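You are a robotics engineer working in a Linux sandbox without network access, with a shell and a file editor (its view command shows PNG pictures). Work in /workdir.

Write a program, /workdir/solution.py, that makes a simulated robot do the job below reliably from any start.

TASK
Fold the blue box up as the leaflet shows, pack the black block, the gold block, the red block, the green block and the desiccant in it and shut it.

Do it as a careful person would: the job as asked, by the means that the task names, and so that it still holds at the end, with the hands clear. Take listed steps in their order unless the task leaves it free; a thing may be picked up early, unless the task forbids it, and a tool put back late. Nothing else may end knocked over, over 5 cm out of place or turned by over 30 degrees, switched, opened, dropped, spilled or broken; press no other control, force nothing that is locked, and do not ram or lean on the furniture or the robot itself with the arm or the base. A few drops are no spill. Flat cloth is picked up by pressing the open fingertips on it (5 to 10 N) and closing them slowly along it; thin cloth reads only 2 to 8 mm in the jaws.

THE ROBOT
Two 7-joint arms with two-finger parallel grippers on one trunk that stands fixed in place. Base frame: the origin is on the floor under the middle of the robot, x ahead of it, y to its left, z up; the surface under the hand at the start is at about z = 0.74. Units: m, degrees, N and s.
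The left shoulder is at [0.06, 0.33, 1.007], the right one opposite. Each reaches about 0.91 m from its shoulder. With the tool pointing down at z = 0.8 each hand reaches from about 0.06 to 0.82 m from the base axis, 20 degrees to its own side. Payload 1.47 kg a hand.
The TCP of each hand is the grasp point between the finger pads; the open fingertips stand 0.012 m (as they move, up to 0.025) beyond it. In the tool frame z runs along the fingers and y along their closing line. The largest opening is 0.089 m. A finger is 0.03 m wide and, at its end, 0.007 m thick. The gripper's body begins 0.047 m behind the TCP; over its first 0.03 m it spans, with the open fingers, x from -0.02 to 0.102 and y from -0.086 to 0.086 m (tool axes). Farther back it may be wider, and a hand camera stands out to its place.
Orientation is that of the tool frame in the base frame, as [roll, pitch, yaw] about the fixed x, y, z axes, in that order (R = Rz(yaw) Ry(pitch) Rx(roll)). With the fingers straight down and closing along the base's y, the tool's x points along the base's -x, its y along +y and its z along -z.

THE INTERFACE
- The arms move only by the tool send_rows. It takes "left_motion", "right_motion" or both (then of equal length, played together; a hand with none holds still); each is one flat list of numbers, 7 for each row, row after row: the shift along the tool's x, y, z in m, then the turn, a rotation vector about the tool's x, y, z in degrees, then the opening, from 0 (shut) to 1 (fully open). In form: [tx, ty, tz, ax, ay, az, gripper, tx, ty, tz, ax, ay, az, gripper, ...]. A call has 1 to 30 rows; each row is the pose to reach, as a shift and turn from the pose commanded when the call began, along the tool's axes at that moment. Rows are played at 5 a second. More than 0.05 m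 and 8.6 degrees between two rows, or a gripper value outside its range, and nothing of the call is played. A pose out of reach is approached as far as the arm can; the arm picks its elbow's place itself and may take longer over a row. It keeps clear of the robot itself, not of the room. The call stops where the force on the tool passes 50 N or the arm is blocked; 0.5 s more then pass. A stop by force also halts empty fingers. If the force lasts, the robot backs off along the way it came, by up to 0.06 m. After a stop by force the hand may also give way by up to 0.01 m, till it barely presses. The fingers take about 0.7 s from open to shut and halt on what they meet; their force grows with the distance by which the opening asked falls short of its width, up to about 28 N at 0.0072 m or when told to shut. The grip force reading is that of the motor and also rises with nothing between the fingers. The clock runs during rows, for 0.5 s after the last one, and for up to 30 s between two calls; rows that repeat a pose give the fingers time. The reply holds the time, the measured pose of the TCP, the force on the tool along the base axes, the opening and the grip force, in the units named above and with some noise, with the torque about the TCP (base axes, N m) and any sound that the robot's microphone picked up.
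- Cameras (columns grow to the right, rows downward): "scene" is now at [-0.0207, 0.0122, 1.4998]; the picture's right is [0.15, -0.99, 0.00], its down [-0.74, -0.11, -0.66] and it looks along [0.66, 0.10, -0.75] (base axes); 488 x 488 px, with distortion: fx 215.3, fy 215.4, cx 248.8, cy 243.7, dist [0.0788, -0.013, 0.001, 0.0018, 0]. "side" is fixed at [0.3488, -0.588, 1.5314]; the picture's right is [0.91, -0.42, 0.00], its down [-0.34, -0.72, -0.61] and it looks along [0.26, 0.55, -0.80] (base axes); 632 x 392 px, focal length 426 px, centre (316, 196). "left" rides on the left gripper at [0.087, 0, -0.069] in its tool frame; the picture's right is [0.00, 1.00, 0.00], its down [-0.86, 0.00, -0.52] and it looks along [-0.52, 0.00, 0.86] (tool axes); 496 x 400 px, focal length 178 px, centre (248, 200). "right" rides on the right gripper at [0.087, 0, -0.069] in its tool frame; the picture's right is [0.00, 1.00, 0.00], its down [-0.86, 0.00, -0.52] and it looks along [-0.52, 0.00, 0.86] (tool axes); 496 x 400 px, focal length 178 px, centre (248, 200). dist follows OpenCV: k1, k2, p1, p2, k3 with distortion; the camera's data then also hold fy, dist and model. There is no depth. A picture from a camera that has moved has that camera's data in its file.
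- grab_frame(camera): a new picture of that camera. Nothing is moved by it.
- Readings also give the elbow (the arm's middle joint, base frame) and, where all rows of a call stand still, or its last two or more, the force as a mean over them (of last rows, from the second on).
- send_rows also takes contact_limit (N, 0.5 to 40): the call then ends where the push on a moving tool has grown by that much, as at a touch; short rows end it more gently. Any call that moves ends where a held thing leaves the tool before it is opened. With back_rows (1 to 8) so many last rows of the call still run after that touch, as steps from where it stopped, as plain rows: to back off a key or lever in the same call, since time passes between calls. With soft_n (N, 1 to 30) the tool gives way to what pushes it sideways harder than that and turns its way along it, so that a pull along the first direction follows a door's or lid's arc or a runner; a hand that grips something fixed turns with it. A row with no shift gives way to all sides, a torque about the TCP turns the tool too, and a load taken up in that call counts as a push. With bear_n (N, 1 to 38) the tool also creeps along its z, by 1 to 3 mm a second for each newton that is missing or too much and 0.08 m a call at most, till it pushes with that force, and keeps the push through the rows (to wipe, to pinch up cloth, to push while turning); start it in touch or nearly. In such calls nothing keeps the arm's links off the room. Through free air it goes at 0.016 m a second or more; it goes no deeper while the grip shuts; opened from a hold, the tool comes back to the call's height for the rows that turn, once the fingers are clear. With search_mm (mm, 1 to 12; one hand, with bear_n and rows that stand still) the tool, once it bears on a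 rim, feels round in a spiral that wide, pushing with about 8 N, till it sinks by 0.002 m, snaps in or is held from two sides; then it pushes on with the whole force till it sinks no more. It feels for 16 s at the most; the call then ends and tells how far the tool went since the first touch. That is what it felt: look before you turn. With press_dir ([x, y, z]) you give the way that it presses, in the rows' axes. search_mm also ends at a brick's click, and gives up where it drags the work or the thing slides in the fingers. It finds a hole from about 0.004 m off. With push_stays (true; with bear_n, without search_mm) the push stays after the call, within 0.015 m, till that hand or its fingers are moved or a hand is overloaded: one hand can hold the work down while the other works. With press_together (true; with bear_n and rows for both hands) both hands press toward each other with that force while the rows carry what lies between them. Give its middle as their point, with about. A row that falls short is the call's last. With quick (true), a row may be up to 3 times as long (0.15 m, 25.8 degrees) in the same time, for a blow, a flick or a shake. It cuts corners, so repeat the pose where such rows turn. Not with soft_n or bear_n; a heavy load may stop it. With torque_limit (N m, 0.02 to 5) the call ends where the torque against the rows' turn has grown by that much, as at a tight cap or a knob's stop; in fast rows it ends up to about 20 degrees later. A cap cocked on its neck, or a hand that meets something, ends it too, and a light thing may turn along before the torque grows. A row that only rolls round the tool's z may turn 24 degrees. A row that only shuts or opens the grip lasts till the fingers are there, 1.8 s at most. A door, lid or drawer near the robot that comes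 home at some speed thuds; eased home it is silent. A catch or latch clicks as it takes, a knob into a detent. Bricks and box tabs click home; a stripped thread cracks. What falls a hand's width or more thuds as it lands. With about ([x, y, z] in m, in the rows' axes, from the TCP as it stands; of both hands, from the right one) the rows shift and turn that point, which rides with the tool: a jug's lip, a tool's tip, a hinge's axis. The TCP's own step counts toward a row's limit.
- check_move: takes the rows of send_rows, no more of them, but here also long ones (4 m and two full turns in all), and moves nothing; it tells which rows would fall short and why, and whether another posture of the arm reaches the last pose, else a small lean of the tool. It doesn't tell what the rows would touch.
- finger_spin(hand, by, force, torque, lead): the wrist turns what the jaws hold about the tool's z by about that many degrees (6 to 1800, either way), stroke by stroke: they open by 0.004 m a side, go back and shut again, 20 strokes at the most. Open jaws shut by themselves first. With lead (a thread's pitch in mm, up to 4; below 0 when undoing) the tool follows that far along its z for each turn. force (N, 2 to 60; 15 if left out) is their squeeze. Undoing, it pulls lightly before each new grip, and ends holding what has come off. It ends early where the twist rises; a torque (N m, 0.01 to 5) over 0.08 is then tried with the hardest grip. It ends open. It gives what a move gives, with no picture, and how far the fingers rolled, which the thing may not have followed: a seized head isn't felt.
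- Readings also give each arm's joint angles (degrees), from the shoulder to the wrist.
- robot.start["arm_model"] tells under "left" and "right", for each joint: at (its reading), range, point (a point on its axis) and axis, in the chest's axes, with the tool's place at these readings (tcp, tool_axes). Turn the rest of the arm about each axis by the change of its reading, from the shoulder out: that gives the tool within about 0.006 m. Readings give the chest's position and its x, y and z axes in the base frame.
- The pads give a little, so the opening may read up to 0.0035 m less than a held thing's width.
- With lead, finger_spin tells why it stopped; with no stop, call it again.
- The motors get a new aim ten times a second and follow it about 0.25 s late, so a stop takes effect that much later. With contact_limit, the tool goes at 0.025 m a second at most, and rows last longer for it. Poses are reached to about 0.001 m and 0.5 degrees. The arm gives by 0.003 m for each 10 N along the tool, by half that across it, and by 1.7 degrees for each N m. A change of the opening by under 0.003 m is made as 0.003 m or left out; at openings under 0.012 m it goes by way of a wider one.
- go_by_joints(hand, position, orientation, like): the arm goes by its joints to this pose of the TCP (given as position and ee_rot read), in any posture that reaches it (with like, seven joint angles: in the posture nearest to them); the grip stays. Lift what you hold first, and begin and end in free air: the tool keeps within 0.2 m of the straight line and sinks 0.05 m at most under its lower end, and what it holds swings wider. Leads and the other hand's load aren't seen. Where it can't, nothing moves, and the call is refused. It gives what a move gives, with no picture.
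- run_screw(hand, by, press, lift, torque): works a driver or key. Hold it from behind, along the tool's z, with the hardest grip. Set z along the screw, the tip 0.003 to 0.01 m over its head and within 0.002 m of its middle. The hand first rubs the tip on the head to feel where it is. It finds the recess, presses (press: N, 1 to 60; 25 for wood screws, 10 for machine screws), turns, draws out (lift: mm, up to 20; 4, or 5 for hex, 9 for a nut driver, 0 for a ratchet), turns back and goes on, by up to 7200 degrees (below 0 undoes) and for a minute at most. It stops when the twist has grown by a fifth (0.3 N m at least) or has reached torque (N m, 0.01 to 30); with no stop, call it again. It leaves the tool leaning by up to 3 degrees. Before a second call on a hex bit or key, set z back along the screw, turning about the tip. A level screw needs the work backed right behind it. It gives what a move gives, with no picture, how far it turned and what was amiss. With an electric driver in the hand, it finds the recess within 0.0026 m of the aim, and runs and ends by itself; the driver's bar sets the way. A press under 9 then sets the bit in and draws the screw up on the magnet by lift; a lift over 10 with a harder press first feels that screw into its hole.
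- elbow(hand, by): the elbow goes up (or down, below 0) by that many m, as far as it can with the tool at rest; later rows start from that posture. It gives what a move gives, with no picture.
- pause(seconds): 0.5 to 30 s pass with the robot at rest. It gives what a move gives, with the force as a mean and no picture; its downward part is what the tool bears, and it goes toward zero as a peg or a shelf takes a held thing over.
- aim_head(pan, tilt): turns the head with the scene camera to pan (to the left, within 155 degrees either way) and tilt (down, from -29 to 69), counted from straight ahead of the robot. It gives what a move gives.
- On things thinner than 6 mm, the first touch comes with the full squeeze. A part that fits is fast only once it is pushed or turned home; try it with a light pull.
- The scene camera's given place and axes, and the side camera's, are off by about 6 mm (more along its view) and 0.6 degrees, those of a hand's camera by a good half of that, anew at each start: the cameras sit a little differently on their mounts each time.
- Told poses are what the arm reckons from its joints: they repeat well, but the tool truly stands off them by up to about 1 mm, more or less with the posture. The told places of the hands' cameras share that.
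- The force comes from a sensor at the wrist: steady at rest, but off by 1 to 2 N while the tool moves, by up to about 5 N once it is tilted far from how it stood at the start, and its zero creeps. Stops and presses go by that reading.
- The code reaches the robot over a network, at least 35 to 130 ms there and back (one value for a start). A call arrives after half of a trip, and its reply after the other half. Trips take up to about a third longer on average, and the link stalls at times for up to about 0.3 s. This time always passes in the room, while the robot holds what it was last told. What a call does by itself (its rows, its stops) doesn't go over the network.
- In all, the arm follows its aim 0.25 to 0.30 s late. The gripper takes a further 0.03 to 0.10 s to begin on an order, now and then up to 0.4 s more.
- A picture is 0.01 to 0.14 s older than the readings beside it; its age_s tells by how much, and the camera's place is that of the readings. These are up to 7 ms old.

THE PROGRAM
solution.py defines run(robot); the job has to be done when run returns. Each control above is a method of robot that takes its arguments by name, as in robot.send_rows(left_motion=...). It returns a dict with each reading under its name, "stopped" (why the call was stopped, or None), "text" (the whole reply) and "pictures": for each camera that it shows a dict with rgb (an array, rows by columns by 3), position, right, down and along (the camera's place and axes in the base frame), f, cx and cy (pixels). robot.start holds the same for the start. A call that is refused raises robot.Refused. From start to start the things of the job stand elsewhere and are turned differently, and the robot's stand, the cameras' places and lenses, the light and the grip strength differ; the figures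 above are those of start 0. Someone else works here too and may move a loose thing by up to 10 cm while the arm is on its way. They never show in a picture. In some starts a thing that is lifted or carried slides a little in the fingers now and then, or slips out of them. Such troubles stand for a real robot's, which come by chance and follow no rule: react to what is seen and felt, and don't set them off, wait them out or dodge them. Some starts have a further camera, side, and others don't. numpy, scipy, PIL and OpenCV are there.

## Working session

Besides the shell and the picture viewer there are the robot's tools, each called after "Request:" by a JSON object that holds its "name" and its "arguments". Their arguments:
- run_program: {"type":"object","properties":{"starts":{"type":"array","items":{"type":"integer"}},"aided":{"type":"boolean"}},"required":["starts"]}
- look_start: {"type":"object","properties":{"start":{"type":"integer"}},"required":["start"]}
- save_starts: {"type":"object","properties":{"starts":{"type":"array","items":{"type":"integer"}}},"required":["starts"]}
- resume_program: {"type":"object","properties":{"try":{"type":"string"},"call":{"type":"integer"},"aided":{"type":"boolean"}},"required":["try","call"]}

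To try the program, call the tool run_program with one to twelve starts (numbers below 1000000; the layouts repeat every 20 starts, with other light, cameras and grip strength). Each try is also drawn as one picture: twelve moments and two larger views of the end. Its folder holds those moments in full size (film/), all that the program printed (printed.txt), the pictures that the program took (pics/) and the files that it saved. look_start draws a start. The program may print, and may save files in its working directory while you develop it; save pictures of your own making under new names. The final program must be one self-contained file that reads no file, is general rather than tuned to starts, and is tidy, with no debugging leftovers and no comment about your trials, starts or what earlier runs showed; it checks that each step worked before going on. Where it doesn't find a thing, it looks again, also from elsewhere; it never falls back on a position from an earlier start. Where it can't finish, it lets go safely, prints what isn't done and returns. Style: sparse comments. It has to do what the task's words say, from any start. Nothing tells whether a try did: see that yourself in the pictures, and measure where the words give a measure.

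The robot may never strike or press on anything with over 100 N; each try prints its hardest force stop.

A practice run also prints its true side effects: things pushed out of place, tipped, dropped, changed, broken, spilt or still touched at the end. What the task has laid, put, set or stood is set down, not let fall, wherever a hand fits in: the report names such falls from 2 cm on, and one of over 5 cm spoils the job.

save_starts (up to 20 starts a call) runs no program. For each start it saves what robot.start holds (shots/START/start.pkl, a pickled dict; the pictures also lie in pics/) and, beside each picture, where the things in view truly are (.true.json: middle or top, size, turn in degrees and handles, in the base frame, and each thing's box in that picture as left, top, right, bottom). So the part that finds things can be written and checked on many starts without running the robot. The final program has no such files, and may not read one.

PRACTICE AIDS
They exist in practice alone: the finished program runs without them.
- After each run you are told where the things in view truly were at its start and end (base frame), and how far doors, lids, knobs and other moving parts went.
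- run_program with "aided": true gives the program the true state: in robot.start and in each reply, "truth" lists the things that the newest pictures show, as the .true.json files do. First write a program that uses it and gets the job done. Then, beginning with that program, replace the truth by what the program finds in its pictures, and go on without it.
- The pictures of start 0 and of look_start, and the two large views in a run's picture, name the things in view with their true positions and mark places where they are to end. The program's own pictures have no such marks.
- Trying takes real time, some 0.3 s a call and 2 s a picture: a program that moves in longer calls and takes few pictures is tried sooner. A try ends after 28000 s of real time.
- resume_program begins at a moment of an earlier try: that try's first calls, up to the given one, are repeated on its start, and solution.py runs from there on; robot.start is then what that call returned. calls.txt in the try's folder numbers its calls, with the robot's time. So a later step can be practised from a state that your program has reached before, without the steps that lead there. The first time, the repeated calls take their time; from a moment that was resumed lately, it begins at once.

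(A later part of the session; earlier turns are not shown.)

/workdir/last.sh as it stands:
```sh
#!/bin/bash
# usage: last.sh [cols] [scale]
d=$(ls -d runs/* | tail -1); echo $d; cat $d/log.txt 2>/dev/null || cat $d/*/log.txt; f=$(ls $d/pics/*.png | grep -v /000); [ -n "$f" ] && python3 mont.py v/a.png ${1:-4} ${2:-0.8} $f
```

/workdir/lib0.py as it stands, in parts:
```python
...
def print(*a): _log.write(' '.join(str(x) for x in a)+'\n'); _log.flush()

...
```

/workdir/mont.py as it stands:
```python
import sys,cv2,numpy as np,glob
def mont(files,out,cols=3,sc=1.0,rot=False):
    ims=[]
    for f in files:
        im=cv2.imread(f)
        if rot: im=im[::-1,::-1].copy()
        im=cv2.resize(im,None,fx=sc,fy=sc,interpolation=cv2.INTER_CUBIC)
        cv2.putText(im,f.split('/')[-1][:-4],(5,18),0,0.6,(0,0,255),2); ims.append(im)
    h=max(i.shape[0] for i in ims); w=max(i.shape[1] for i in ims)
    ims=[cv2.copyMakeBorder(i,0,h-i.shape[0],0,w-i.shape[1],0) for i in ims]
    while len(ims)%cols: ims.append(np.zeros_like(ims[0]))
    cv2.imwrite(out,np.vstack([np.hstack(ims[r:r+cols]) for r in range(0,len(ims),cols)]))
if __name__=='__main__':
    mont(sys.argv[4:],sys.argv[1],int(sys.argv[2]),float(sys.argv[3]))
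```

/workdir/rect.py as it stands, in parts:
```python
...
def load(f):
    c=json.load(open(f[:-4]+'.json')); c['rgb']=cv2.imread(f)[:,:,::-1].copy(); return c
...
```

View /workdir/start0/pics/000_scene.png

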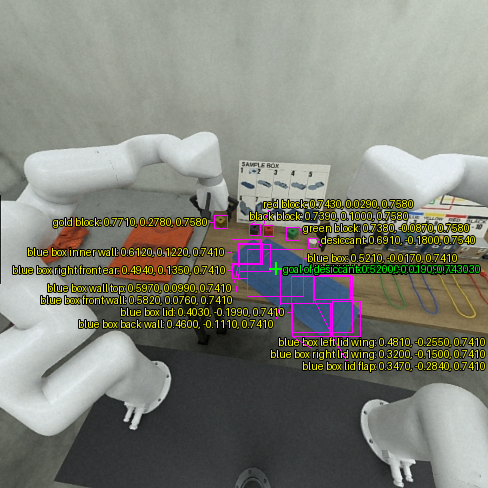

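View /workdir/start0/pics/000_side.png

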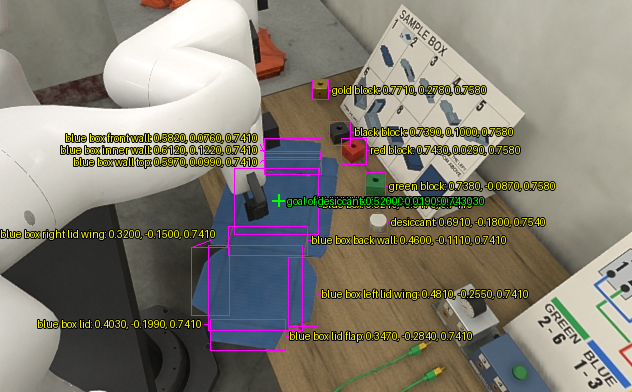

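```bash
cd /workdir && ls runs v pics && cat runs/015*/log.txt && ls runs/002*/pics runs/003*/pics && cat shots/0/pics/000_side.true.json | head -c 5000
```

```text
pics:

runs:
002_start3
003_start3
004_start10
005_start10
006_start10
007_start10
008_start10
009_start10
010_start10
011_start10
012_start10
013_start10
014_start10
015_start10

v:
a.png
all.png
b.png
   0.0 start      l[-65.9 157.5 295.2] F[0.0 0.0 0.0] w88.8 r[5.1 -195.9 278.6] F[0.0 0.0 0.0] w88.8  | box [0.0 0.0 1.0] 169.0 0 
  10.8 over       l[20.3 24.3 11.6] F[0.0 0.3 0.4] r[-95.5 -20.4 24.7] F[0.2 0.2 -0.2] w88.8  | box [0.0 0.0 1.0] 169.0 0 
  13.0 press      l[22.0 24.5 4.5] F[-9.2 3.1 25.2] r[-95.4 -20.4 25.1] F[0.4 0.2 -0.2] w88.8  | box [2.2 -0.6 1.0] 169.0 0 
  15.6 table[-1.363e+02  1.000e-01  8.000e-01] r[-92.0 -0.1 3.7] F[0.0 0.8 2.1] w88.8  | box [0.0 0.0 1.0] 169.0 0 
  16.8 in[-129.6   -0.7    0.5] r[-85.3 -0.7 3.3] F[-1.2 -0.1 2.2] w88.8  | box [0.0 0.0 1.0] 169.0 0 
  18.2 in[-125.7   -0.2    0.6] r[-81.4 -0.1 2.9] F[-10.1 -2.1 6.0] w89.2  | box [3.1 -0.4 1.0] 169.0 0 
  19.6 th5[-124.1   -1.3    2.3] r[-79.7 -1.2 4.9] F[-7.6 -0.9 0.2] w89.2 Nside=2 | box [5.1 -0.0 1.0] 169.0 0 
  21.0 th10[-123.6   -1.2    5.9] r[-79.3 -1.2 8.6] F[-7.7 -0.4 -1.4] w89.2 Nside=6 | box [5.1 -0.0 1.0] 169.0 0 
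  22.6 th15[-122.6   -1.9    8.8] r[-78.3 -1.7 11.5] F[-8.3 -0.5 -2.2] w89.2 Nside=10 | box [6.1 0.2 1.0] 169.0 0 
  24.0 th20[-121.7   -2.2   12.1] r[-77.4 -1.9 14.8] F[-9.0 -1.0 -2.6] w89.2 Nside=14 | box [6.3 -0.8 1.0] 170.0 0 
  25.4 th25[-120.3   -2.4   15.8] r[-76.0 -2.2 18.5] F[-8.7 -1.3 -2.4] w89.2 Nside=18 | box [6.3 -0.8 1.0] 170.0 0 
  26.8 th30[-118.4   -2.3   19.9] r[-74.1 -2.0 22.5] F[-9.1 -3.0 -0.9] w89.2 Nside=22 | box [6.3 -0.8 1.0] 170.0 0 
  28.2 th35[-116.5   -2.1   23.6] r[-72.2 -1.8 26.2] F[-9.1 -1.6 -0.5] w89.2 Nside=27 | box [6.3 -0.8 1.0] 170.0 0 
  29.4 rel[-138.2   -0.2   25.8] r[-94.0 -0.4 28.8] F[0.2 -0.2 -0.1] w88.8 Nside=8 | box [6.3 -0.8 1.0] 170.0 0 
  30.6 down[-138.3   -0.6    1.8] r[-94.0 -0.8 4.8] F[0.2 0.2 -0.1] w88.8 Nside=8 | box [6.3 -0.8 1.0] 170.0 0 
  34.2 th15[-1.223e+02 -1.000e-01  1.400e+00] r[-77.9 -0.1 4.2] F[-4.3 0.7 1.1] w88.8 Nside=8 | box [6.3 -0.8 1.0] 170.0 0 
  37.4 th30[-1.201e+02 -1.000e-01  1.030e+01] r[-75.8 0.1 13.1] F[-7.6 -0.6 -0.4] w89.2 Nside=18 | box [6.3 -0.8 1.0] 170.0 0 
  40.3 th40[-115.    -1.1   15.7] r[-79.5 -0.9 18.0] F[-7.7 0.3 -1.5] w72.0 Nside=26 | box [9.2 -0.2 1.0] 170.0 0 
  43.3 th50[-110.5   -0.9   22.5] r[-84.0 -0.7 24.3] F[-7.1 -0.5 -0.5] w55.2 Nside=35 | box [9.2 -0.2 1.0] 170.0 0 
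  46.3 th60[-105.9   -0.6   28.3] r[-88.2 -0.4 29.4] F[-8.2 -2.0 2.0] w37.3 Nside=44 | box [9.2 -0.2 1.0] 170.0 0 
  49.3 th70[-99.8  -0.2  34.1] r[-84.2 -0.1 33.9] F[-8.5 -2.4 5.3] w32.4 Nside=54 | box [10.2 -0.1 1.0] 170.0 0 
  52.4 th80[-88.9   1.1  36.6] r[-73.3 1.1 36.5] F[-5.0 -0.1 3.1] w31.5 Nside=70 | box [10.2 -0.1 1.0] 170.0 0 
  55.6 th90[-79.9   1.3  36.9] r[-64.4 1.3 35.5] F[-3.1 0.3 2.7] w31.3 Nside=82 | box [10.2 -0.1 1.0] 170.0 0 
  58.8 at90[-79.6  -0.1  36.1] r[-64.1 0.0 34.7] F[-3.1 1.0 1.6] w31.3 Nside=83 | box [10.2 -0.1 1.0] 170.0 0 
  61.1 back[-87.1  -0.5  35.2] r[-71.6 -0.5 35.1] F[-2.1 -1.4 -1.4] w31.3 Nside=73 | box [10.2 -0.1 1.0] 170.0 0 
  63.5 back[-93.3  -0.2  34.2] r[-77.7 -0.2 34.1] F[-1.0 1.2 -0.4] w30.8 Nside=64 | box [10.2 -0.1 1.0] 170.0 0 
  65.9 back[-99.6  -0.7  31.8] r[-84.1 -0.7 31.7] F[-0.2 0.6 -0.3] w30.8 Nside=56 | box [10.2 -0.1 1.0] 170.0 0 
  67.2 rel[-115.3   -0.5   21.4] r[-95.3 -0.5 21.3] F[0.4 -0.1 -0.1] w39.6 Nside=46 | box [9.2 -0.2 1.0] 170.0 0 
  77.8 wait[-115.6   -0.6   21.5] r[-95.6 -0.6 21.4] F[0.4 -0.3 0.0] w39.6 Nside=46 | box [9.2 -0.2 1.0] 170.0 0 
  81.2 at90[-78.1   0.3  37.1] r[-62.6 0.3 35.8] F[-3.0 -0.2 2.1] w31.5 Nside=84 | box [9.2 -0.2 1.0] 170.0 0 
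  83.5 back[-86.9  -0.4  34.7] r[-71.3 -0.4 34.7] F[-1.4 0.4 0.1] w31.3 Nside=73 | box [9.2 -0.2 1.0] 170.0 0 
  86.0 back[-93.   -0.7  33.7] r[-77.5 -0.6 33.7] F[-1.1 -0.5 -0.9] w31.3 Nside=65 | box [9.2 -0.2 1.0] 170.0 0 
  88.5 back[-99.7  -0.4  31.8] r[-84.2 -0.4 31.8] F[-0.2 0.2 0.3] w30.8 Nside=56 | box [9.2 -0.2 1.0] 170.0 0 
  89.9 rel[-115.9   -0.9   21.9] r[-95.9 -0.9 21.9] F[-0.1 -0.1 -0.1] w40.0 Nside=47 | box [9.2 -0.2 1.0] 170.0 0 
 100.5 wait[-115.8   -0.9   21.9] r[-95.8 -0.9 21.9] F[0.0 -0.1 -0.2] w40.0 Nside=47 | box [9.2 -0.2 1.0] 170.0 0 
 104.2 at105[-65.9   0.6  35.3] r[-51.3 0.7 30.0] F[-2.6 0.7 2.4] w31.5 Nside=103 | box [9.2 -0.2 1.0] 170.0 0 
 106.6 back[-74.7  -0.2  34.9] r[-59.5 -0.2 31.7] F[-1.6 0.6 -0.2] w31.3 Nside=91 | box [9.2 -0.2 1.0] 170.0 0 
 109.0 back[-80.7  -0.9  35.3] r[-65.2 -0.9 34.2] F[-1.6 0.2 0.4] w31.3 Nside=82 | box [9.2 -0.2 1.0] 170.0 0 
 111.3 back[-87.6  -0.3  34.9] r[-72.1 -0.3 34.8] F[-0.6 -0.7 -0.3] w31.3 Nside=72 | box [9.2 -0.2 1.0] 170.0 0 
 112.7 rel[-105.9   -1.2   29.5] r[-85.9 -1.2 29.4] F[0.2 -0.1 -0.2] w40.0 Nside=56 | box [9.2 -0.2 1.0] 170.0 0 
 123.2 wait[-105.9   -1.2   29.5] r[-85.9 -1.2 29.4] F[0.0 -0.1 -0.4] w40.0 Nside=56 | box [9.2 -0.2 1.0] 170.0 0 
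 126.8 at115[-61.4   0.6  33.6] r[-47.7 0.8 26.2] F[-9.5 -4.7 8.4] w31.5 Nside=111 | box [9.2 -0.2 1.0] 170.0 0 
 129.2 back[-66.6  -0.2  34.1] r[-52.2 -0.2 28.3] F[-1.9 1.7 1.1] w31.5 Nside=104 | box [9.2 -0.2 1.0] 170.0 0 
 131.5 back[-72.4  -0.9  34.3] r[-57.3 -0.9 30.5] F[-1.0 -0.7 -0.1] w31.3 Nside=94 | box [9.2 -0.2 1.0] 170.0 0 
 133.9 back[-79.2  -0.4  35.7] r[-63.7 -0.5 34.1] F[-1.0 0.5 0.4] w31.3 Nside=84 | box [9.2 -0.2 1.0] 170.0 0 
 135.2 rel[-97.8  -0.5  32.9] r[-77.8 -0.5 32.9] F[0.4 0.1 -0.3] w40.5 Nside=62 | box [9.2 -0.2 1.0] 170.0 0 
 145.8 wait[-97.8  -0.5  32.9] r[-77.8 -0.5 32.9] F[0.4 -0.2 -0.3] w40.5 Nside=62 | box [9.2 -0.2 1.0] 170.0 0 
   !! 148.2 ['stops so far: 1, the hardest at 50 N', 'stopped in row 8 (right hand): the force on the tool passed its limit at 50 N (the readings are from after the stop) (hand on the other arm); the commanded pose is now the measured one']
 149.7 at125[-60.6   3.4  37.3] r[-47.5 4.0 28.9] F[-1.4 -0.1 1.3] w31.5 Nside=105 | box [16.1 1.1 1.0] 170.0 0 
   !! 150.5 ['stops so far: 1, the hardest at 50 N']
 152.1 back[-58.8   2.1  34.5] r[-45.6 2.3 26.4] F[-5.4 0.1 8.6] w32.0 Nside=107 | box [16.1 1.1 1.0] 170.0 0 
   !! 153.0 ['stops so far: 1, the hardest at 50 N']
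 154.6 back[-65.   -1.2  33.6] r[-50.9 -1.2 27.0] F[-1.5 0.1 0.5] w31.5 Nside=99 | box [17.1 1.3 1.0] 171.0 0 
   !! 155.4 ['stops so far: 1, the hardest at 50 N']
 156.9 back[-71.2  -0.9  35.6] r[-56.4 -0.9 31.1] F[-1.1 -0.7 0.0] w31.5 Nside=88 | box [17.3 0.3 1.0] 171.0 0 
   !! 158.1 ['stops so far: 1, the hardest at 50 N']
 158.1 rel[-90.3  -0.7  36.3] r[-70.3 -0.6 36.0] F[-0.2 -0.0 0.1] w40.5 Nside=62 | box [17.3 0.3 1.0] 171.0 0 
 168.7 wait[-90.4  -0.7  36.2] r[-70.5 -0.6 35.9] F[-0.0 0.1 -0.2] w40.5 Nside=62 | box [17.3 0.3 1.0] 171.0 0 
 168.7 end        l[32.5 28.2 6.2] F[0.7 0.3 4.4] r[-70.5 -0.6 35.9] F[-0.0 0.1 -0.2] w40.5 Nside=62 | box [17.3 0.3 1.0] 171.0 0 
runs/002_start3/pics:
000_left.json
000_left.png
000_right.json
000_right.png
000_scene.json
000_scene.png
000_side.json
000_side.png
014_left.json
014_left.png

runs/003_start3/pics:
000_left.json
000_left.png
000_right.json
000_right.png
000_scene.json
000_scene.png
000_side.json
000_side.png
004_left.json
004_left.png
006_left.json
006_left.png
008_left.json
008_left.png
011_left.json
011_left.png
014_left.json
014_left.png
017_left.json
017_left.png
019_left.json
019_left.png
021_left.json
021_left.png
024_left.json
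024_left.png
026_left.json
026_left.png
{"time_s": 0.0, "things": [{"name": "blue box", "centre": [0.521, -0.017, 0.741], "size": [0.163, 0.173, 0.003], "yaw": 147.0, "tilt": 0, "foot_top_z": [0.74, 0.743], "box": [234, 168, 318, 234]}, {"name": "black block", "centre": [0.739, 0.1, 0.758], "size": [0.042, 0.042, 0.036], "yaw": -96.0, "tilt": 0, "foot_top_z": [0.74, 0.776], "box": [329, 121, 350, 145]}, {"name": "blue box inside", "top": [0.52, -0.019, 0.743], "size": [0.136, 0.136], "yaw": 147.0}, {"name": "gold block", "centre": [0.771, 0.278, 0.758], "size": [0.042, 0.042, 0.036], "yaw": -31.0, "tilt": 0, "foot_top_z": [0.74, 0.776], "box": [312, 79, 328, 99]}, {"name": "red block", "centre": [0.743, 0.029, 0.758], "size": [0.042, 0.042, 0.036], "yaw": -79.0, "tilt": 0, "foot_top_z": [0.74, 0.776], "box": [341, 138, 366, 164]}, {"name": "green block", "centre": [0.738, -0.087, 0.758], "size": [0.042, 0.042, 0.036], "yaw": -122.0, "tilt": 0, "foot_top_z": [0.74, 0.776], "box": [365, 172, 385, 197]}, {"name": "desiccant", "centre": [0.691, -0.18, 0.754], "size": [0.036, 0.036, 0.028], "yaw": 65.0, "tilt": 0, "foot_top_z": [0.74, 0.768], "box": [369, 213, 387, 233]}, {"name": "blue box right front ear", "centre": [0.494, 0.135, 0.741], "handles": [[0.51, 0.151, 0.741]], "moves": "turns", "axis": [0.84, -0.55, 0.0], "pivot": [0.477, 0.111, 0.741], "now": -0.0, "shut_open": [90.0, 0.0]}, {"name": "blue box inner wall", "centre": [0.612, 0.122, 0.741], "handles": [[0.621, 0.136, 0.741]], "moves": "turns", "axis": [0.84, -0.55, 0.0], "pivot": [0.599, 0.102, 0.741], "now": -0.0, "shut_open": [90.0, 0.0], "box": [264, 138, 321, 157]}, {"name": "blue box wall top", "centre": [0.597, 0.099, 0.741], "moves": "turns", "axis": [0.84, -0.55, 0.0], "pivot": [0.595, 0.096, 0.741], "now":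 -0.0, "shut_open": [90.0, 0.0], "box": [264, 151, 320, 159]}, {"name": "blue box front wall", "centre": [0.582, 0.076, 0.741], "moves": "turns", "axis": [0.84, -0.55, 0.0], "pivot": [0.568, 0.055, 0.741], "now": -0.0, "shut_open": [90.0, 0.0], "box": [264, 153, 321, 174]}, {"name": "blue box lid", "centre": [0.403, -0.199, 0.741], "moves": "turns", "axis": [-0.84, 0.55, 0.0], "pivot": [0.447, -0.131, 0.741], "now": -0.0, "shut_open": [90.0, 0.0], "box": [208, 245, 302, 330]}, {"name": "blue box back wall", "centre": [0.46, -0.111, 0.741], "moves": "turns", "axis": [-0.84, 0.55, 0.0], "pivot": [0.474, -0.09, 0.741], "now": -0.0, "shut_open": [90.0, 0.0], "box": [228, 226, 307, 255]}, {"name": "blue box left lid wing", "centre": [0.481, -0.255, 0.741], "handles": [[0.487, -0.272, 0.741]], "moves": "turns", "axis": [-0.55, -0.84, 0.0], "pivot": [0.467, -0.242, 0.741], "now": 0.0, "shut_open": [90.0, 0.0], "box": [288, 257, 317, 326]}, {"name": "blue box right lid wing", "centre": [0.32, -0.15, 0.741], "handles": [[0.303, -0.152, 0.741]], "moves": "turns", "axis": [0.55, 0.84, 0.0], "pivot": [0.338, -0.158, 0.741], "now": 0.0, "shut_open": [90.0, 0.0], "box": [191, 247, 229, 315]}, {"name": "blue box lid flap", "centre": [0.347, -0.284, 0.741], "handles": [[0.34, -0.295, 0.741]], "moves": "turns", "axis": [-0.84, 0.55, 0.0], "pivot": [0.358, -0.268, 0.741], "now": 0.0, "shut_open": [90.0, 0.0], "box": [210, 319, 285, 350]}]}
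```

```bash
cd /workdir && python3 -c "
import cv2
im=cv2.imread('runs/002_start3/pics/014_left.png'); print(im.shape)
cv2.imwrite('v/b.png', cv2.resize(im,None,fx=2.5,fy=2.5,interpolation=cv2.INTER_CUBIC))
" && python3 mont.py v/a.png 4 0.8 runs/003_start3/pics/0{04,06,08,11,14,17,19,21}_left.png
```

```text
(400, 496, 3)
```

View /workdir/v/b.png

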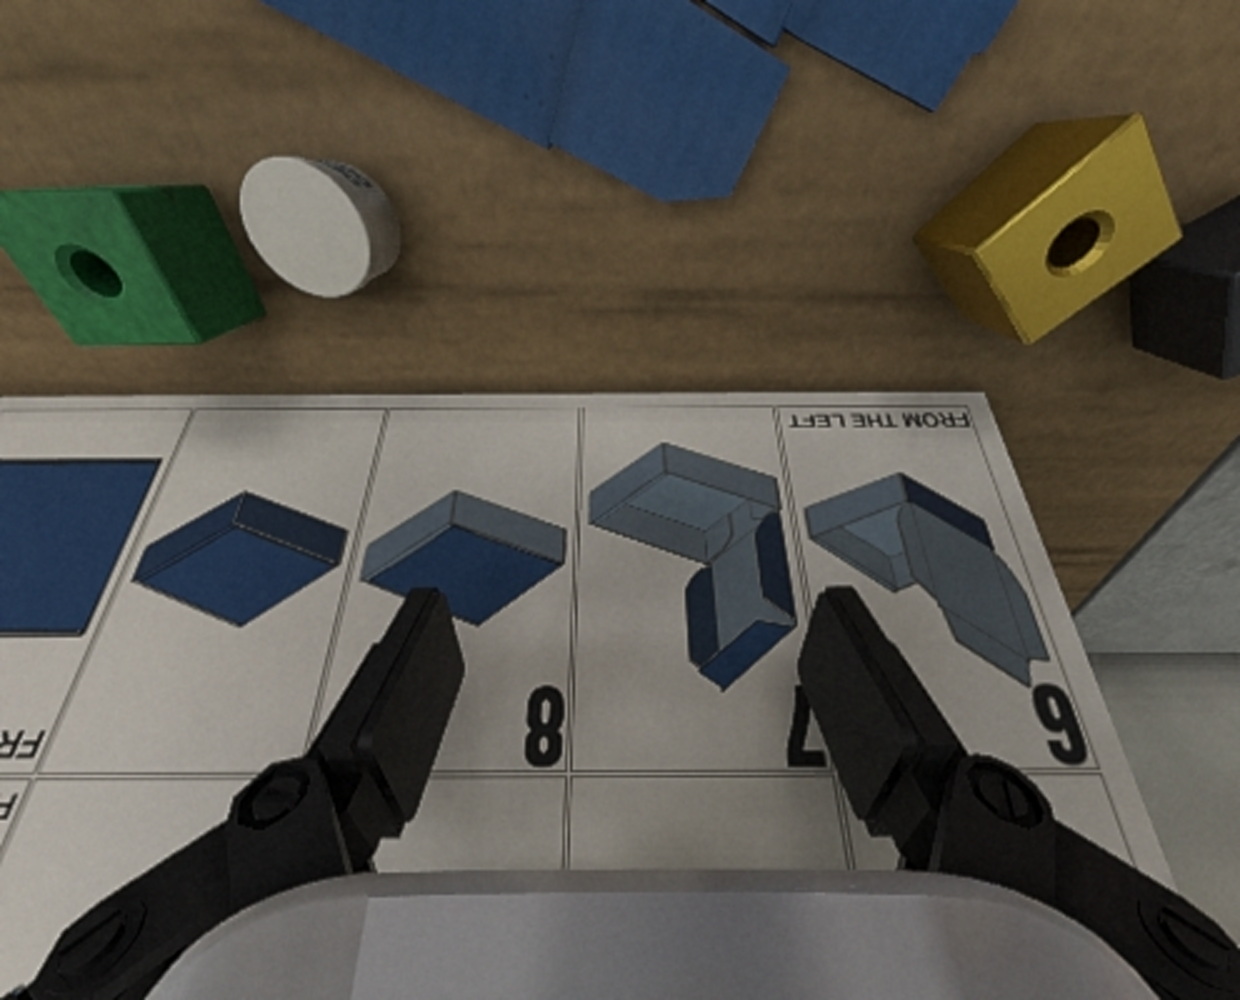

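View /workdir/v/a.png

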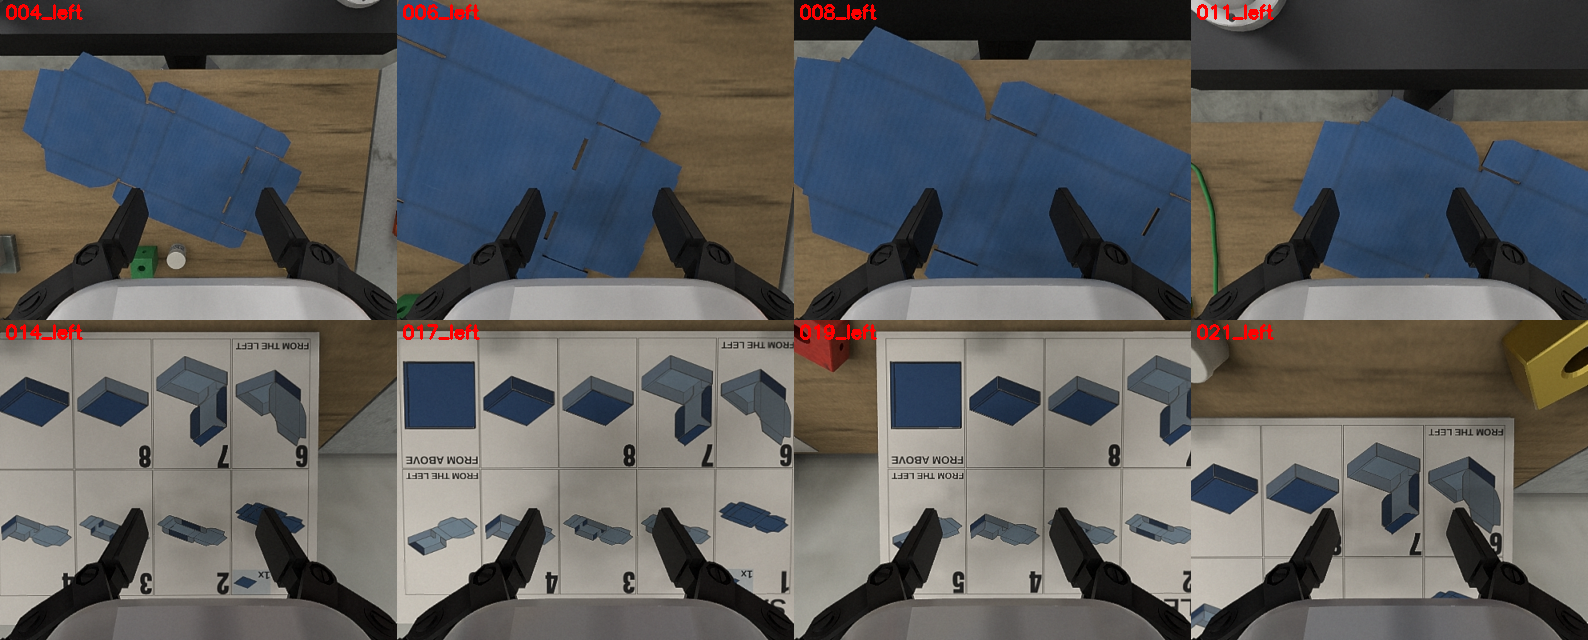

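```bash
cd /workdir && cat > lay.py <<'E'
import json,glob,pickle,numpy as np
for s in range(20):
    T={}
    for f in glob.glob(f'shots/{s}/pics/*.true.json'):
        for t in json.load(open(f))['things']: T[t['name']]=t
    b=T['blue box']; a=np.radians(b['yaw']-180); R=np.array([[np.cos(a),np.sin(a)],[-np.sin(a),np.cos(a)]])
    o=np.array(b['centre'][:2]); out='%2d box %4.0f %4.0f yaw %3.0f |'%(s,*(o*1000),b['yaw']-180 if b['yaw']>0 else b['yaw']+180)
    for n in ('black block','gold block','red block','green block','desiccant'):
        if n in T:
            p=np.array(T[n]['centre'][:2]); l=R@(p-o)*1000; out+=' %s(%3.0f,%4.0f;%3.0f,%4.0f)'%(n[:2],*(p*1000),*l)
    print(out, [n for n in T if 'box' not in n and 'block' not in n and n!='desiccant'])
st=pickle.load(open('shots/0/start.pkl','rb'))
print(st.keys()); print(json.dumps(st['arm_model'],default=lambda a:np.round(a,4).tolist()))
E
python3 lay.py
```

```text
 0 box  521  -17 yaw -33 | bl(739, 100;119, 217) go(771, 278; 49, 384) re(743,  29;161, 159) gr(738, -87;220,  59) de(691,-180;231, -44) []
 1 box  372  158 yaw  -2 | bl(627, 390;247, 241) go(587,  58;218, -92) re(538, 341;160, 189) gr(584, -19;218,-169) de(578, -96;215,-247) ['folded orange shirt']
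 2 box  479 -141 yaw  -1 | bl(626,  98;143, 242) go(653,  12;171, 156) re(689, -64;209,  81) gr(659,-206;181, -62) de(738,-330;262,-184) []
 3 box  410   49 yaw -23 | bl(599, 310; 72, 314) go(586, 229; 92, 234) re(638,-222;316,-160) gr(593, -60;211, -29) de(583,   4;177,  26) []
 4 box  564  -11 yaw -13 | bl(782, 258;152, 311) go(787, 107;191, 165) re(795,  27;217,  89) gr(787, -62;229,   0) de(786,-203;260,-137) ['green air line', 'green air plug']
 5 box  476  200 yaw -14 | bl(640,  52;195,-104) go(628, 136;163, -25) re(659, 326;147, 167) gr(644, -15;215,-168) de(615,-115;211,-272) ['blue air plug', 'green air line', 'green air plug']
 6 box  506  -86 yaw  -4 | bl(696, 237;167, 335) go(676, 106;156, 203) re(690, -49;181,  50) gr(673,-130;170, -32) de(663,-277;170,-180) ['folded orange shirt']
 7 box  430   -3 yaw -21 | bl(580, 226; 58, 268) go(632,  47;171, 119) re(635, 152;136, 218) gr(645, -73;226,  12) de(599,-242;243,-163) []
 8 box  415   79 yaw  -4 | bl(720, 317;288, 259) go(627, 192;204, 128) re(629, -72;224,-136) gr(634,  87;218,  23) de(578,-148;178,-215) []
 9 box  576  147 yaw -10 | bl(795, 248;198, 137) go(733, 114;160,  -5) re(762,-262;254,-370) gr(721,  15;166,-105) de(741,-127;210,-241) ['green air plug', 'green air line']
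10 box  460   15 yaw -11 | bl(695, 240;188, 266) go(617, 202;118, 214) re(639,-275;231,-251) gr(642, -90;199, -68) de(627,  78;152,  94) []
11 box  411  -61 yaw -24 | bl(625, 131;117, 262) go(636,   9;177, 155) re(627,-303;296,-133) gr(637,-115;228,  43) de(596,-231;238, -80) []
12 box  525   58 yaw  -5 | bl(732, 325;183, 284) go(730, 235;189, 194) re(747,  68;220,  29) gr(732,-123;222,-162) de(752, -53;236, -91) []
13 box  434  -59 yaw  16 | bl(633, 175;256, 170) go(629,  89;228,  89) re(636, -21;205, -19) gr(633,-107;178,-101) de(642,-295;135,-284) ['green air plug']
14 box  507   53 yaw -14 | bl(773, 323;193, 326) go(696, 101;172,  92) re(708,  22;203,  19) gr(708,-211;259,-208) de(668, -81;189, -91) []
15 box  582   46 yaw  -8 | bl(802, 330;178, 312) go(803, 139;206, 123) re(771,   8;192, -11) gr(770, -65;202, -84) de(722,-139;164,-164) []
16 box  417   90 yaw -10 | bl(786, 303;326, 274) go(619, 245;172, 188) re(644, 173;209, 121) gr(628, -26;228, -78) de(558,-171;184,-233) []
17 box  594   75 yaw -16 | bl(801, 211;161, 188) go(792, 107;182,  85) re(793,   9;209,  -9) gr(789, -62;225, -78) de(779,-177;247,-191) []
18 box  497   -4 yaw  12 | bl(670, 124;196,  89) go(695,  24;199, -14) re(700, -67;185,-104) gr(693,-258;139,-289) de(703,-139;173,-175) []
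19 box  526   65 yaw -12 | bl(716, 178;162, 150) go(713,-179;234,-200) re(789, 192;231, 179) gr(740, -52;234, -70) de(632,-298;179,-333) ['folded orange shirt']
dict_keys(['stopped', 'text', 'time', 'left_position', 'left_ee_rot', 'left_ft_force', 'left_moment', 'left_width', 'left_gripper_force', 'left_joint angles', 'left_elbow', 'right_position', 'right_ee_rot', 'right_ft_force', 'right_moment', 'right_width', 'right_gripper_force', 'right_joint angles', 'right_elbow', 'chest position', 'chest axes', 'head pan, tilt', 'pictures', 'arm_model'])
{"left": {"at": [123.13, -38.45, -91.3, 102.26, -39.16, 79.62, -140.17], "range": [[-175.0, 175.0], [-116.0, 118.0], [-175.0, 175.0], [-3.0, 181.0], [-175.0, 175.0], [-95.0, 178.0], [-175.0, 175.0]], "point": [[0.06, 0.33, 0.0], [0.06, 0.33, 0.0], [0.1596, 0.4826, 0.2294], [0.2041, 0.4547, 0.2287], [0.5025, 0.2696, 0.2261], [0.5025, 0.2696, 0.2261], [0.5608, 0.2209, 0.1291]], "axis": [[0.0, 0.0, -1.0], [0.8374, -0.5466, 0.0], [-0.3399, -0.5208, -0.7831], [0.4089, 0.668, -0.6217], [-0.7554, 0.63, 0.1801], [0.6404, 0.7681, -0.0007], [0.0004, 0.0006, 1.0]], "slides": [false, false, false, false, false, false, false], "tcp": [0.5608, 0.2208, -0.0207], "tool_axes": [[-1.0, -0.0002, 0.0004], [-0.0002, 1.0, -0.0006], [-0.0004, -0.0006, -1.0]]}, "right": {"at": [81.24, -28.48, -49.04, 123.13, -21.74, 77.26, -139.14], "range": [[-175.0, 175.0], [-116.0, 118.0], [-175.0, 175.0], [-3.0, 181.0], [-175.0, 175.0], [-95.0, 178.0], [-175.0, 175.0]], "point": [[0.06, -0.33, 0.0], [0.06, -0.33, 0.0], [0.0387, -0.4681, 0.2575], [0.0825, -0.4442, 0.2739], [0.366, -0.237, 0.2694], [0.366, -0.237, 0.2694], [0.4237, -0.1873, 0.1725]], "axis": [[0.0, 0.0, 1.0], [-0.9883, 0.1523, 0.0], [-0.0726, -0.4713, 0.879], [-0.5468, 0.7558, 0.3602], [0.7382, 0.6382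, -0.2186], [-0.6542, 0.7563, -0.0014], [0.0024, 0.0002, -1.0]], "slides": [false, false, false, false, false, false, false], "tcp": [0.424, -0.1872, 0.0227], "tool_axes": [[-1.0, 0.0, -0.0024], [0.0, 1.0, 0.0002], [0.0024, 0.0002, -1.0]]}}
```

```bash
cd /workdir && cat > core.py <<'E'
import re
import numpy as np
import cv2
from scipy.spatial.transform import Rotation as Rot

HANDS = ('left', 'right')
OTHER = {'left': 'right', 'right': 'left'}
X, Y, Z = np.eye(3)
STROKE = 88.8


class Failed(Exception):
    pass


def vec(*a):
    return np.array(a, float)


def cos(a):
    return np.cos(np.radians(a))


def sin(a):
    return np.sin(np.radians(a))


def wrap(a, period=360.):
    return (a + period / 2) % period - period / 2


def turn(axis, deg):
    return Rot.from_rotvec(np.radians(deg) * np.asarray(axis, float)).as_matrix()


def tool(cam, lean=0., toward=0.):
    """Fingers down, camera at azimuth cam, wrist leaning toward an azimuth."""
    return turn(vec(-sin(toward), cos(toward), 0), lean) @ turn(Z, cam) @ np.diag([1., -1, -1])


def tip_length(g):
    """How far the fingertips stand beyond the TCP at an opening."""
    return np.sqrt(52.5 ** 2 - (44.4 * g - 9.7) ** 2) - 27.4


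def pad(point, R, g, side):
    """Way point that puts the end of the pad on the given side at a point."""
    y = R[:, 1] * np.sign(R[:, 1] @ side)
    return np.asarray(point, float) - y * g * STROKE / 2, R, g


class Arms:
    """Moves the fingertips through way points (tip, axes, opening), in mm in a movable frame."""

    def __init__(self, robot):
        self.robot, self.last = robot, robot.start
        self.origin, self.axes = np.zeros(3), np.eye(3)
        self.aim = {h: self.measured(h) for h in HANDS}
        self.grip = {h: min(1., self.width(h) / STROKE) for h in HANDS}
        self.zero = {h: np.zeros(3) for h in HANDS}

    def take(self, reply):
        self.last = reply

    def measured(self, h):
        return (1000 * np.array(self.last[h + '_position']),
                Rot.from_euler('xyz', self.last[h + '_ee_rot'], degrees=True).as_matrix())

    def width(self, h):
        return 1000 * self.last[h + '_width']

    def force(self, h):
        return self.axes.T @ (np.array(self.last[h + '_ft_force']) - self.zero[h])

    def tare(self, h):
        """In free air: take the pose as read for the pose commanded, and zero the force."""
        self.aim[h] = self.measured(h)
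        self.zero[h] = np.array(self.last[h + '_ft_force'])

    def way(self, h, measured=False):
        p, R = self.measured(h) if measured else self.aim[h]
        return self.axes.T @ (p + R[:, 2] * tip_length(self.grip[h]) - self.origin), self.axes.T @ R, self.grip[h]

    def tip(self, h):
        return self.way(h, True)[0]

    def poses(self, ways, step, twist):
        paths = {}
        for h, points in ways.items():
            path = [self.way(h)]
            for w in [points] if isinstance(points, tuple) else points:
                w = tuple(w) + (None,) * (3 - len(w))
                w = [old if new is None else new for new, old in zip(w, path[-1])]
                path.append((np.asarray(w[0], float), w[1], w[2]))
            paths[h] = path
        count = max(map(len, paths.values()))
        out = {h: [] for h in paths}
        for i in range(1, count):
            legs = {h: (p[min(i - 1, len(p) - 1)], p[min(i, len(p) - 1)]) for h, p in paths.items()}
            spin = {h: Rot.from_matrix(a[1].T @ b[1]).as_rotvec() for h, (a, b) in legs.items()}
            n = max(max(np.linalg.norm(b[0] - a[0]) / step, np.degrees(np.linalg.norm(spin[h])) / twist,
                        abs(b[2] - a[2]) / 0.25) for h, (a, b) in legs.items())
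            n = max(1, int(np.ceil(n - 1e-6)))
            for h, (a, b) in legs.items():
                for t in np.arange(1, n + 1) / n:
                    R = a[1] @ Rot.from_rotvec(spin[h] * t).as_matrix()
                    g = a[2] + (b[2] - a[2]) * t
                    p = a[0] + (b[0] - a[0]) * t - R[:, 2] * tip_length(g)
                    out[h].append((self.origin + self.axes @ p, self.axes @ R, g))
        return out

    def rows(self, h, poses):
        p0, R0 = self.aim[h]
        return [float(x) for p, R, g in poses for x in
                (*R0.T @ (p - p0) / 1000, *Rot.from_matrix(R0.T @ R).as_rotvec(degrees=True), np.clip(g, 0, 1))]

    def go(self, step=35., twist=8., rest=0, **args):
        """True if the whole way was played."""
        poses = self.poses({h: args.pop(h) for h in HANDS if h in args}, step, twist)
        poses = {h: p + p[-1:] * rest for h, p in poses.items()}
        for i in range(0, max(map(len, poses.values())), 20):
            part = {h: p[i:i + 20] for h, p in poses.items()}
            self.take(self.robot.send_rows(**{h + '_motion': self.rows(h, p) for h, p in part.items()}, **args))
            stop = self.last['stopped']
            for h, p in part.items():
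                self.aim[h], self.grip[h] = p[-1][:2], p[-1][2]
                if stop:
                    row = re.search(r'row (\d+)', stop)
                    self.grip[h] = p[min(len(p), int(row.group(1))) - 1][2] if row else p[-1][2]
                    self.aim[h] = self.measured(h)
            if stop:
                return False
        return True

    def shift(self, h, by, g=None, **args):
        return self.go(**{h: (self.way(h)[0] + by, None, g)}, **args)

    def wait(self, seconds=0.5):
        self.take(self.robot.pause(seconds=seconds))

    def press(self, h, point, R, force=25., bias=(0, 0, 0)):
        """Bears down on the card at a point with shut fingers, with no sideways drag but bias."""
        low = 15 * abs(R[2, 0]) + 5 * abs(R[2, 1])
        point = np.asarray(point, float) + Z * low
        self.go(**{h: (point + Z * 8, R, 0.)}, rest=1)
        self.tare(h)
        self.go(**{h: (point - Z * 2, R, 0.)}, step=5, rest=1)
        for goal in (0.6 * force, force, force, force):
            f = self.force(h) + np.asarray(bias) * goal / force
            more = goal - f[2]
            drag = f * (1 + more / max(f[2], 5.))
            if goal == force and abs(more) < 3 and np.hypot(*f[:2]) < 2:
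                break
            self.shift(h, vec(*np.clip(0.7 * drag[:2], -8, 8), -np.clip(more / 2.7, -5, 5)), rest=1)
E
cat > dev.py <<'E'

_log = open('log.txt', 'w')
def print(*a): _log.write(' '.join(str(x) for x in a)+'\n'); _log.flush()
def fm(a): return '['+' '.join('%.0f' % x if abs(x) >= 20 else '%.1f' % x for x in a)+']'

class Dev(Arms):
    def __init__(s, robot):
        s.T = {}; super().__init__(robot); s.note(robot.start)
    def note(s, o):
        for t in o.get('truth') or []: s.T[t['name'].replace('blue box ', '')] = dict(t, t=s.last['time'])
    def take(s, o):
        s.last = o; s.note(o)
        odd = [l[:150] for l in o['text'].split('\n') if not l.startswith(('time', 'left_', 'right_', 'chest', 'head', 'left joints', 'right joints', 'stops so far')) and 'as much as was asked' not in l]
        if odd: print('   !!', o['time'], odd)
    def truth(s):
        b = s.T['blue box']; s.origin = np.array([b['centre'][0], b['centre'][1], 0.74])*1000
        s.axes = turn(Z, b['yaw']-180)
    def ang(s, n): return s.T[n]['now']
    def show(s, tag, hands=HANDS):
        t = '%5.1f %-8s' % (s.last['time'], tag)
        for h in hands:
            t += ' %s%s F%s' % (h[0], fm(s.tip(h)), fm(s.force(h))) + (' w%.0f' % s.width(h) if s.width(h) > .5 else '')
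        ab = lambda n: n.replace('right ', 'N').replace('left ', 'F').replace('front ear', 'fe').replace('back ear', 'be').replace('side', 's').replace('front wall', 'FW').replace('wall top', 'WT').replace('inner wall', 'IW').replace('back wall', 'BW').replace('lid wing', 'w').replace('lid flap', 'flap')
        A = {ab(n): v['now'] for n, v in s.T.items() if 'now' in v and v['t'] == s.last['time']}
        b = s.T.get('blue box')
        print(t, ' '.join('%s=%.0f' % a for a in sorted(A.items()) if abs(a[1]) > 1.5), '|', fm(s.axes.T@(np.array(b['centre'])*1000-s.origin)), '%.0f' % wrap(b['yaw']-180-np.degrees(np.arctan2(s.axes[1, 0], s.axes[0, 0]))), 't%s' % b['tilt'] if b.get('tilt') else '', '' if b['t'] == s.last['time'] else '(old)')
    def snap(s, *cams):
        for c in cams: s.note(s.robot.grab_frame(camera=c))
E
cat > st.py <<'E'

def fold_side(A, s, lifter, top=150):
    holder = OTHER[lifter]
    own = 1 if lifter == 'left' else -1
    out = s * X
    R = tool(90 * own, 4, 90 - 90 * s)
    A.press(holder, (-s * 25, -own * 20, 3), tool(90 + 90 * s, 30, -own * (90 + 10 * s)), 27, bias=out * -4); A.show('press')
    A.truth()
    V = own * 5
    def at(r, z, g=1.):
        return pad((s * r, V, z), R, g, out)
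    def arc(th, c, dz, g=1.):
        l = min(4, th / 4)
        return at(81.5 + (48 - c) * cos(th) - l * sin(th), 48 * sin(th) - dz + 0.4 * (l * cos(th) - c * sin(th)), g)
    sh = lambda t: A.show(t, [lifter])
    A.go(**{lifter: [at(137, 40), at(137, 7)]}, rest=1); A.tare(lifter)
    A.go(**{lifter: [at(137, -0.5), at(129, -0.5), at(119, -0.5)]}, step=3); sh('in')
    A.go(**{lifter: [arc(t, 10, 0) for t in range(3, 36, 3)]}, step=3); sh('up')
    A.go(**{lifter: [at(138, 26), at(138, 2)]}, step=10); sh('rel')
    A.go(**{lifter: [arc(t, 8 * min(1, (80 - t) / 40), 12, np.interp(t, (30, 60), (1, .4))) for t in range(15, 81, 5)]}, step=4); sh('80')
    def poke(th, r=35):
        return at(81.5 + r * cos(th) + 1.5 * sin(th), 1.5 + r * sin(th) - 1.5 * cos(th), 0.35)
    for to in top:
        A.go(**{lifter: [poke(t) for t in np.linspace(90, to, 10)]}, step=6, rest=1); A.show('at%d' % to)
        A.go(**{lifter: [poke(t) for t in np.linspace(to, 70, 8)]}, step=8, rest=1); sh('back')
    A.shift(lifter, vec(0, 0, 60))
    A.go(**{holder: (A.tip(holder) + Z * 1,)}); A.shift(holder, vec(0, 0, 90)); A.show('done')

def run(robot):
    A = Dev(robot); A.truth(); A.show('start')
    A.go(left=((0, 120, 150), tool(180), 0), right=((-100, -150, 150), tool(180), 1))
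    A.go(right=((-100, -150, 100), tool(90)), left=((0, 120, 100), tool(270)))
    A.go(right=((-100, -150, 100), tool(0)), left=((0, 120, 100), tool(0)))
    A.go(right=((-100, -100, 100), tool(-90)))
    fold_side(A, -1, 'right', (130, 145, 155, 165))
    A.snap('scene', 'side')
    A.go(left=((60, 150, 110), tool(90), 1), right=((-60, -120, 110), tool(-180), 0))
    fold_side(A, 1, 'left', (155,))
    A.snap('scene', 'side')
E
cat > mk.sh <<'E'
#!/bin/bash
cd /workdir; cat core.py dev.py st.py > solution.py; python3 -m py_compile solution.py && echo built
E
chmod +x mk.sh; ./mk.sh
```

```text
built
```

Request:
{"name": "run_program", "arguments": {"starts": [8], "aided": true}}

```text
start 8: the program ran to its end; ended at 92 s after 47 calls; force stops 1, the hardest at 50 N; side effects: none; picture: runs/016_start8/film.png
truly, at the start (base frame, m): blue box middle [0.415, 0.079, 0.741], turned 176.0 degrees; black block middle [0.72, 0.317, 0.758], turned -64.0 degrees; blue box inside top [0.415, 0.077, 0.743], turned 176.0 degrees; gold block middle [0.627, 0.192, 0.758], turned -97.0 degrees; red block middle [0.629, -0.072, 0.758], turned -167.0 degrees; green block middle [0.634, 0.087, 0.758], turned 10.0 degrees; desiccant middle [0.578, -0.148, 0.754], turned 82.0 degrees; blue box inner wall middle [0.428, 0.245, 0.741], turned to 0.0 degrees (shut 90.0, open 0.0); blue box wall top middle [0.426, 0.218, 0.741], turned to -0.0 degrees (shut 90.0, open 0.0); blue box front wall middle [0.424, 0.19, 0.741], turned to -0.0 degrees (shut 90.0, open 0.0); blue box left front ear middle [0.53, 0.183, 0.741], turned to -0.0 degrees (shut 90.0, open 0.0); blue box lid middle [0.399, -0.138, 0.741], turned to 0.0 degrees (shut 90.0, open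 0.0); blue box left lid wing middle [0.494, -0.148, 0.741], turned to 0.0 degrees (shut 90.0, open 0.0); blue box lid flap middle [0.391, -0.239, 0.741], turned to 0.0 degrees (shut 90.0, open 0.0); blue box right front ear middle [0.318, 0.199, 0.741], turned to -0.0 degrees (shut 90.0, open 0.0); blue box back wall middle [0.407, -0.032, 0.741], turned to -0.0 degrees (shut 90.0, open 0.0)
truly, at the end (base frame, m): blue box middle [0.456, 0.081, 0.741], turned -178.0 degrees; black block middle [0.72, 0.317, 0.758], turned -64.0 degrees; blue box inside top [0.456, 0.079, 0.743], turned -178.0 degrees; gold block middle [0.631, 0.193, 0.758], turned -92.0 degrees; red block middle [0.629, -0.072, 0.758], turned -167.0 degrees; green block middle [0.636, 0.085, 0.761], turned -171.0 degrees; desiccant middle [0.604, -0.147, 0.754], turned 76.0 degrees; blue box left side middle [0.546, 0.084, 0.765], turned to 71.4 degrees (shut 90.0, open 0.0); blue box right side middle [0.35, 0.077, 0.745], turned to 7.4 degrees (shut 90.0, open 0.0); blue box right back ear middle [0.355, -0.034, 0.745], turned to 1.0 degrees (shut 90.0, open 0.0); blue box left back ear middle [0.55, -0.026, 0.765], turned to -0.8 degrees (shut 90.0, open 0.0); blue box left front ear middle [0.541, 0.197, 0.765], turned to -0.9 degrees (shut 90.0, open 0.0); blue box back wall middle [0.461, -0.03, 0.741], turned to 0.0 degrees (shut 90.0, open 0.0); blue box front wall middle [0.452, 0.192, 0.742], turned to 0.1 degrees (shut 90.0, open 0.0); blue box right front ear middle [0.346, 0.189, 0.745], turned to 0.2 degrees (shut 90.0, open 0.0); blue box wall top middle [0.451, 0.22, 0.742], turned to -0.0 degrees (shut 90.0, open 0.0)
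truly, parts that move: blue box inner wall turns from 90 (shut) to 0 (open) degrees: 0 at the start, 0 to 0 on the way, -0 at the end; blue box wall top turns from 90 (shut) to 0 (open) degrees: -0 at the start, -0 to -0 on the way, -0 at the end; blue box front wall turns from 90 (shut) to 0 (open) degrees: -0 at the start, -0 to 1 on the way, 0.1 at the end; blue box left front ear turns from 90 (shut) to 0 (open) degrees: -0 at the start, -4.4 to 0.9 on the way, -0.9 at the end; blue box lid turns from 90 (shut) to 0 (open) degrees: 0 at the start, 0 to 0 on the way, 0 at the end; blue box left lid wing turns from 90 (shut) to 0 (open) degrees: 0 at the start, 0 to 0 on the way, 0 at the end; blue box lid flap turns from 90 (shut) to 0 (open) degrees: 0 at the start, 0 to 0 on the way, 0 at the end; blue box right front ear turns from 90 (shut) to 0 (open) degrees: -0 at the start, -0 to 0.2 on the way, 0.2 at the end
```

```bash
cd /workdir && ./last.sh 2 1.0
```

```text
runs/016_start8
  0.0 start    l[30 182 299] F[0.0 0.0 0.0] w89 r[39 -225 314] F[0.0 0.0 0.0] w89  | [0.0 0.0 1.0] 0  
 17.6 press    l[29 19.8 4.6] F[-6.2 0.7 27] r[-100 -100 100] F[-0.2 -0.2 -0.5] w89  | [4.1 -0.7 1.0] -1  
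 21.9 in       r[-83 -4.3 2.5] F[-11.0 -0.7 3.0] w89  | [3.0 0.3 1.0] 0  
 24.9 up       r[-75 -5.4 27] F[-11.0 -1.0 0.9] w89 Ns=29 | [5.1 -0.6 1.0] 1  
 26.7 rel      r[-93 -5.3 5.3] F[0.4 0.4 -0.1] w89 Ns=9 | [5.1 -0.6 1.0] 1  
   !! 29.4 ['stopped in row 11 (left hand): the force on the tool passed its limit at 50 N (the readings are from after the stop); the commanded pose is now the me']
 29.4 80       r[-80 -4.9 10.6] F[-0.7 -0.4 -0.9] w71 Ns=15 | [14.0 0.2 2.0] 1  
 33.0 at130    l[32 23 5.6] F[2.0 0.5 2.6] r[-47 -5.3 29] F[-4.2 -0.9 -0.7] w32 Ns=39 | [57 2.0 2.0] 2  
 35.4 back     r[-79 -5.1 35] F[0.3 0.2 0.0] w31 Ns=17 | [57 1.0 1.0] 3  
 38.6 at145    l[32 23 5.4] F[0.9 0.9 3.8] r[-37 -4.2 25] F[-0.0 0.2 0.1] w31 Ns=17 | [57 1.0 1.0] 3  
 40.9 back     r[-79 -5.0 35] F[0.6 0.4 -0.1] w31 Ns=17 | [57 1.0 1.0] 3  
 44.1 at155    l[31 23 5.3] F[0.8 0.9 3.7] r[-34 -4.4 19.5] F[0.5 0.3 -0.1] w31 Ns=17 | [57 1.0 1.0] 3  
 46.5 back     r[-78 -4.8 35] F[0.4 -0.1 -0.1] w31 Ns=17 | [57 1.0 1.0] 3  
 49.7 at165    l[31 23 5.3] F[0.7 0.9 3.7] r[-32 -4.8 13.3] F[0.4 0.2 0.0] w31 Ns=17 | [57 1.0 1.0] 3  
 53.5 back     r[-79 -4.5 35] F[0.5 0.0 -0.4] w31 Ns=17 | [57 1.0 1.0] 3  
 56.4 done     l[37 24 110] F[0.4 0.2 -0.3] r[-79 -4.8 95] F[0.3 0.1 -0.2] w31 Ns=17 | [57 1.0 1.0] 3  
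   !! 60.1 ['right hand out of reach, approached as far as the arm can: row 12 (row 12: joint 7 at its end (1 is at the shoulder); short by 0.005 m and 4.0 degrees']
 67.2 press    l[65 151 123] F[0.8 -0.5 -1.5] w89 r[-36 -20 4.5] F[9.6 4.0 20] BW=2 Ns=6 | [47 4.1 10.0] 6 t6 
 73.5 in       l[72 2.0 3.1] F[-4.4 -1.9 1.2] w90  | [-1.0 0.0 1.0] 0  
 76.5 up       l[61 5.1 23] F[-2.3 -1.6 -9.5] w89  | [-1.0 0.0 3.0] 0 t1 
 78.3 rel      l[91 3.4 5.3] F[-4.5 -1.3 0.6] w89  | [-1.0 0.0 3.0] 0 t1 
 83.4 80       l[65 4.9 32] F[1.4 -1.6 -8.4] w36 Fs=74 | [-9.9 3.2 3.0] 1 t1 
 86.2 at155    l[35 4.3 21] F[2.3 0.7 0.9] w32 r[-94 -15.1 4.1] F[-10.7 -2.7 27] Fbe=-4 Ffe=-4 Fs=137 | [-9.9 3.2 1.0] 1  
 88.5 back     l[73 4.7 29] F[-2.4 -1.2 -9.5] w32 Fs=71 | [-9.9 3.2 3.0] 1 t1 
 91.6 done     l[75 4.9 89] F[-2.3 -1.4 -9.7] w32 r[-95 -15.4 95] F[-0.3 0.0 -0.2] Fs=71 Ns=7 | [-9.9 3.2 1.0] 1  
```

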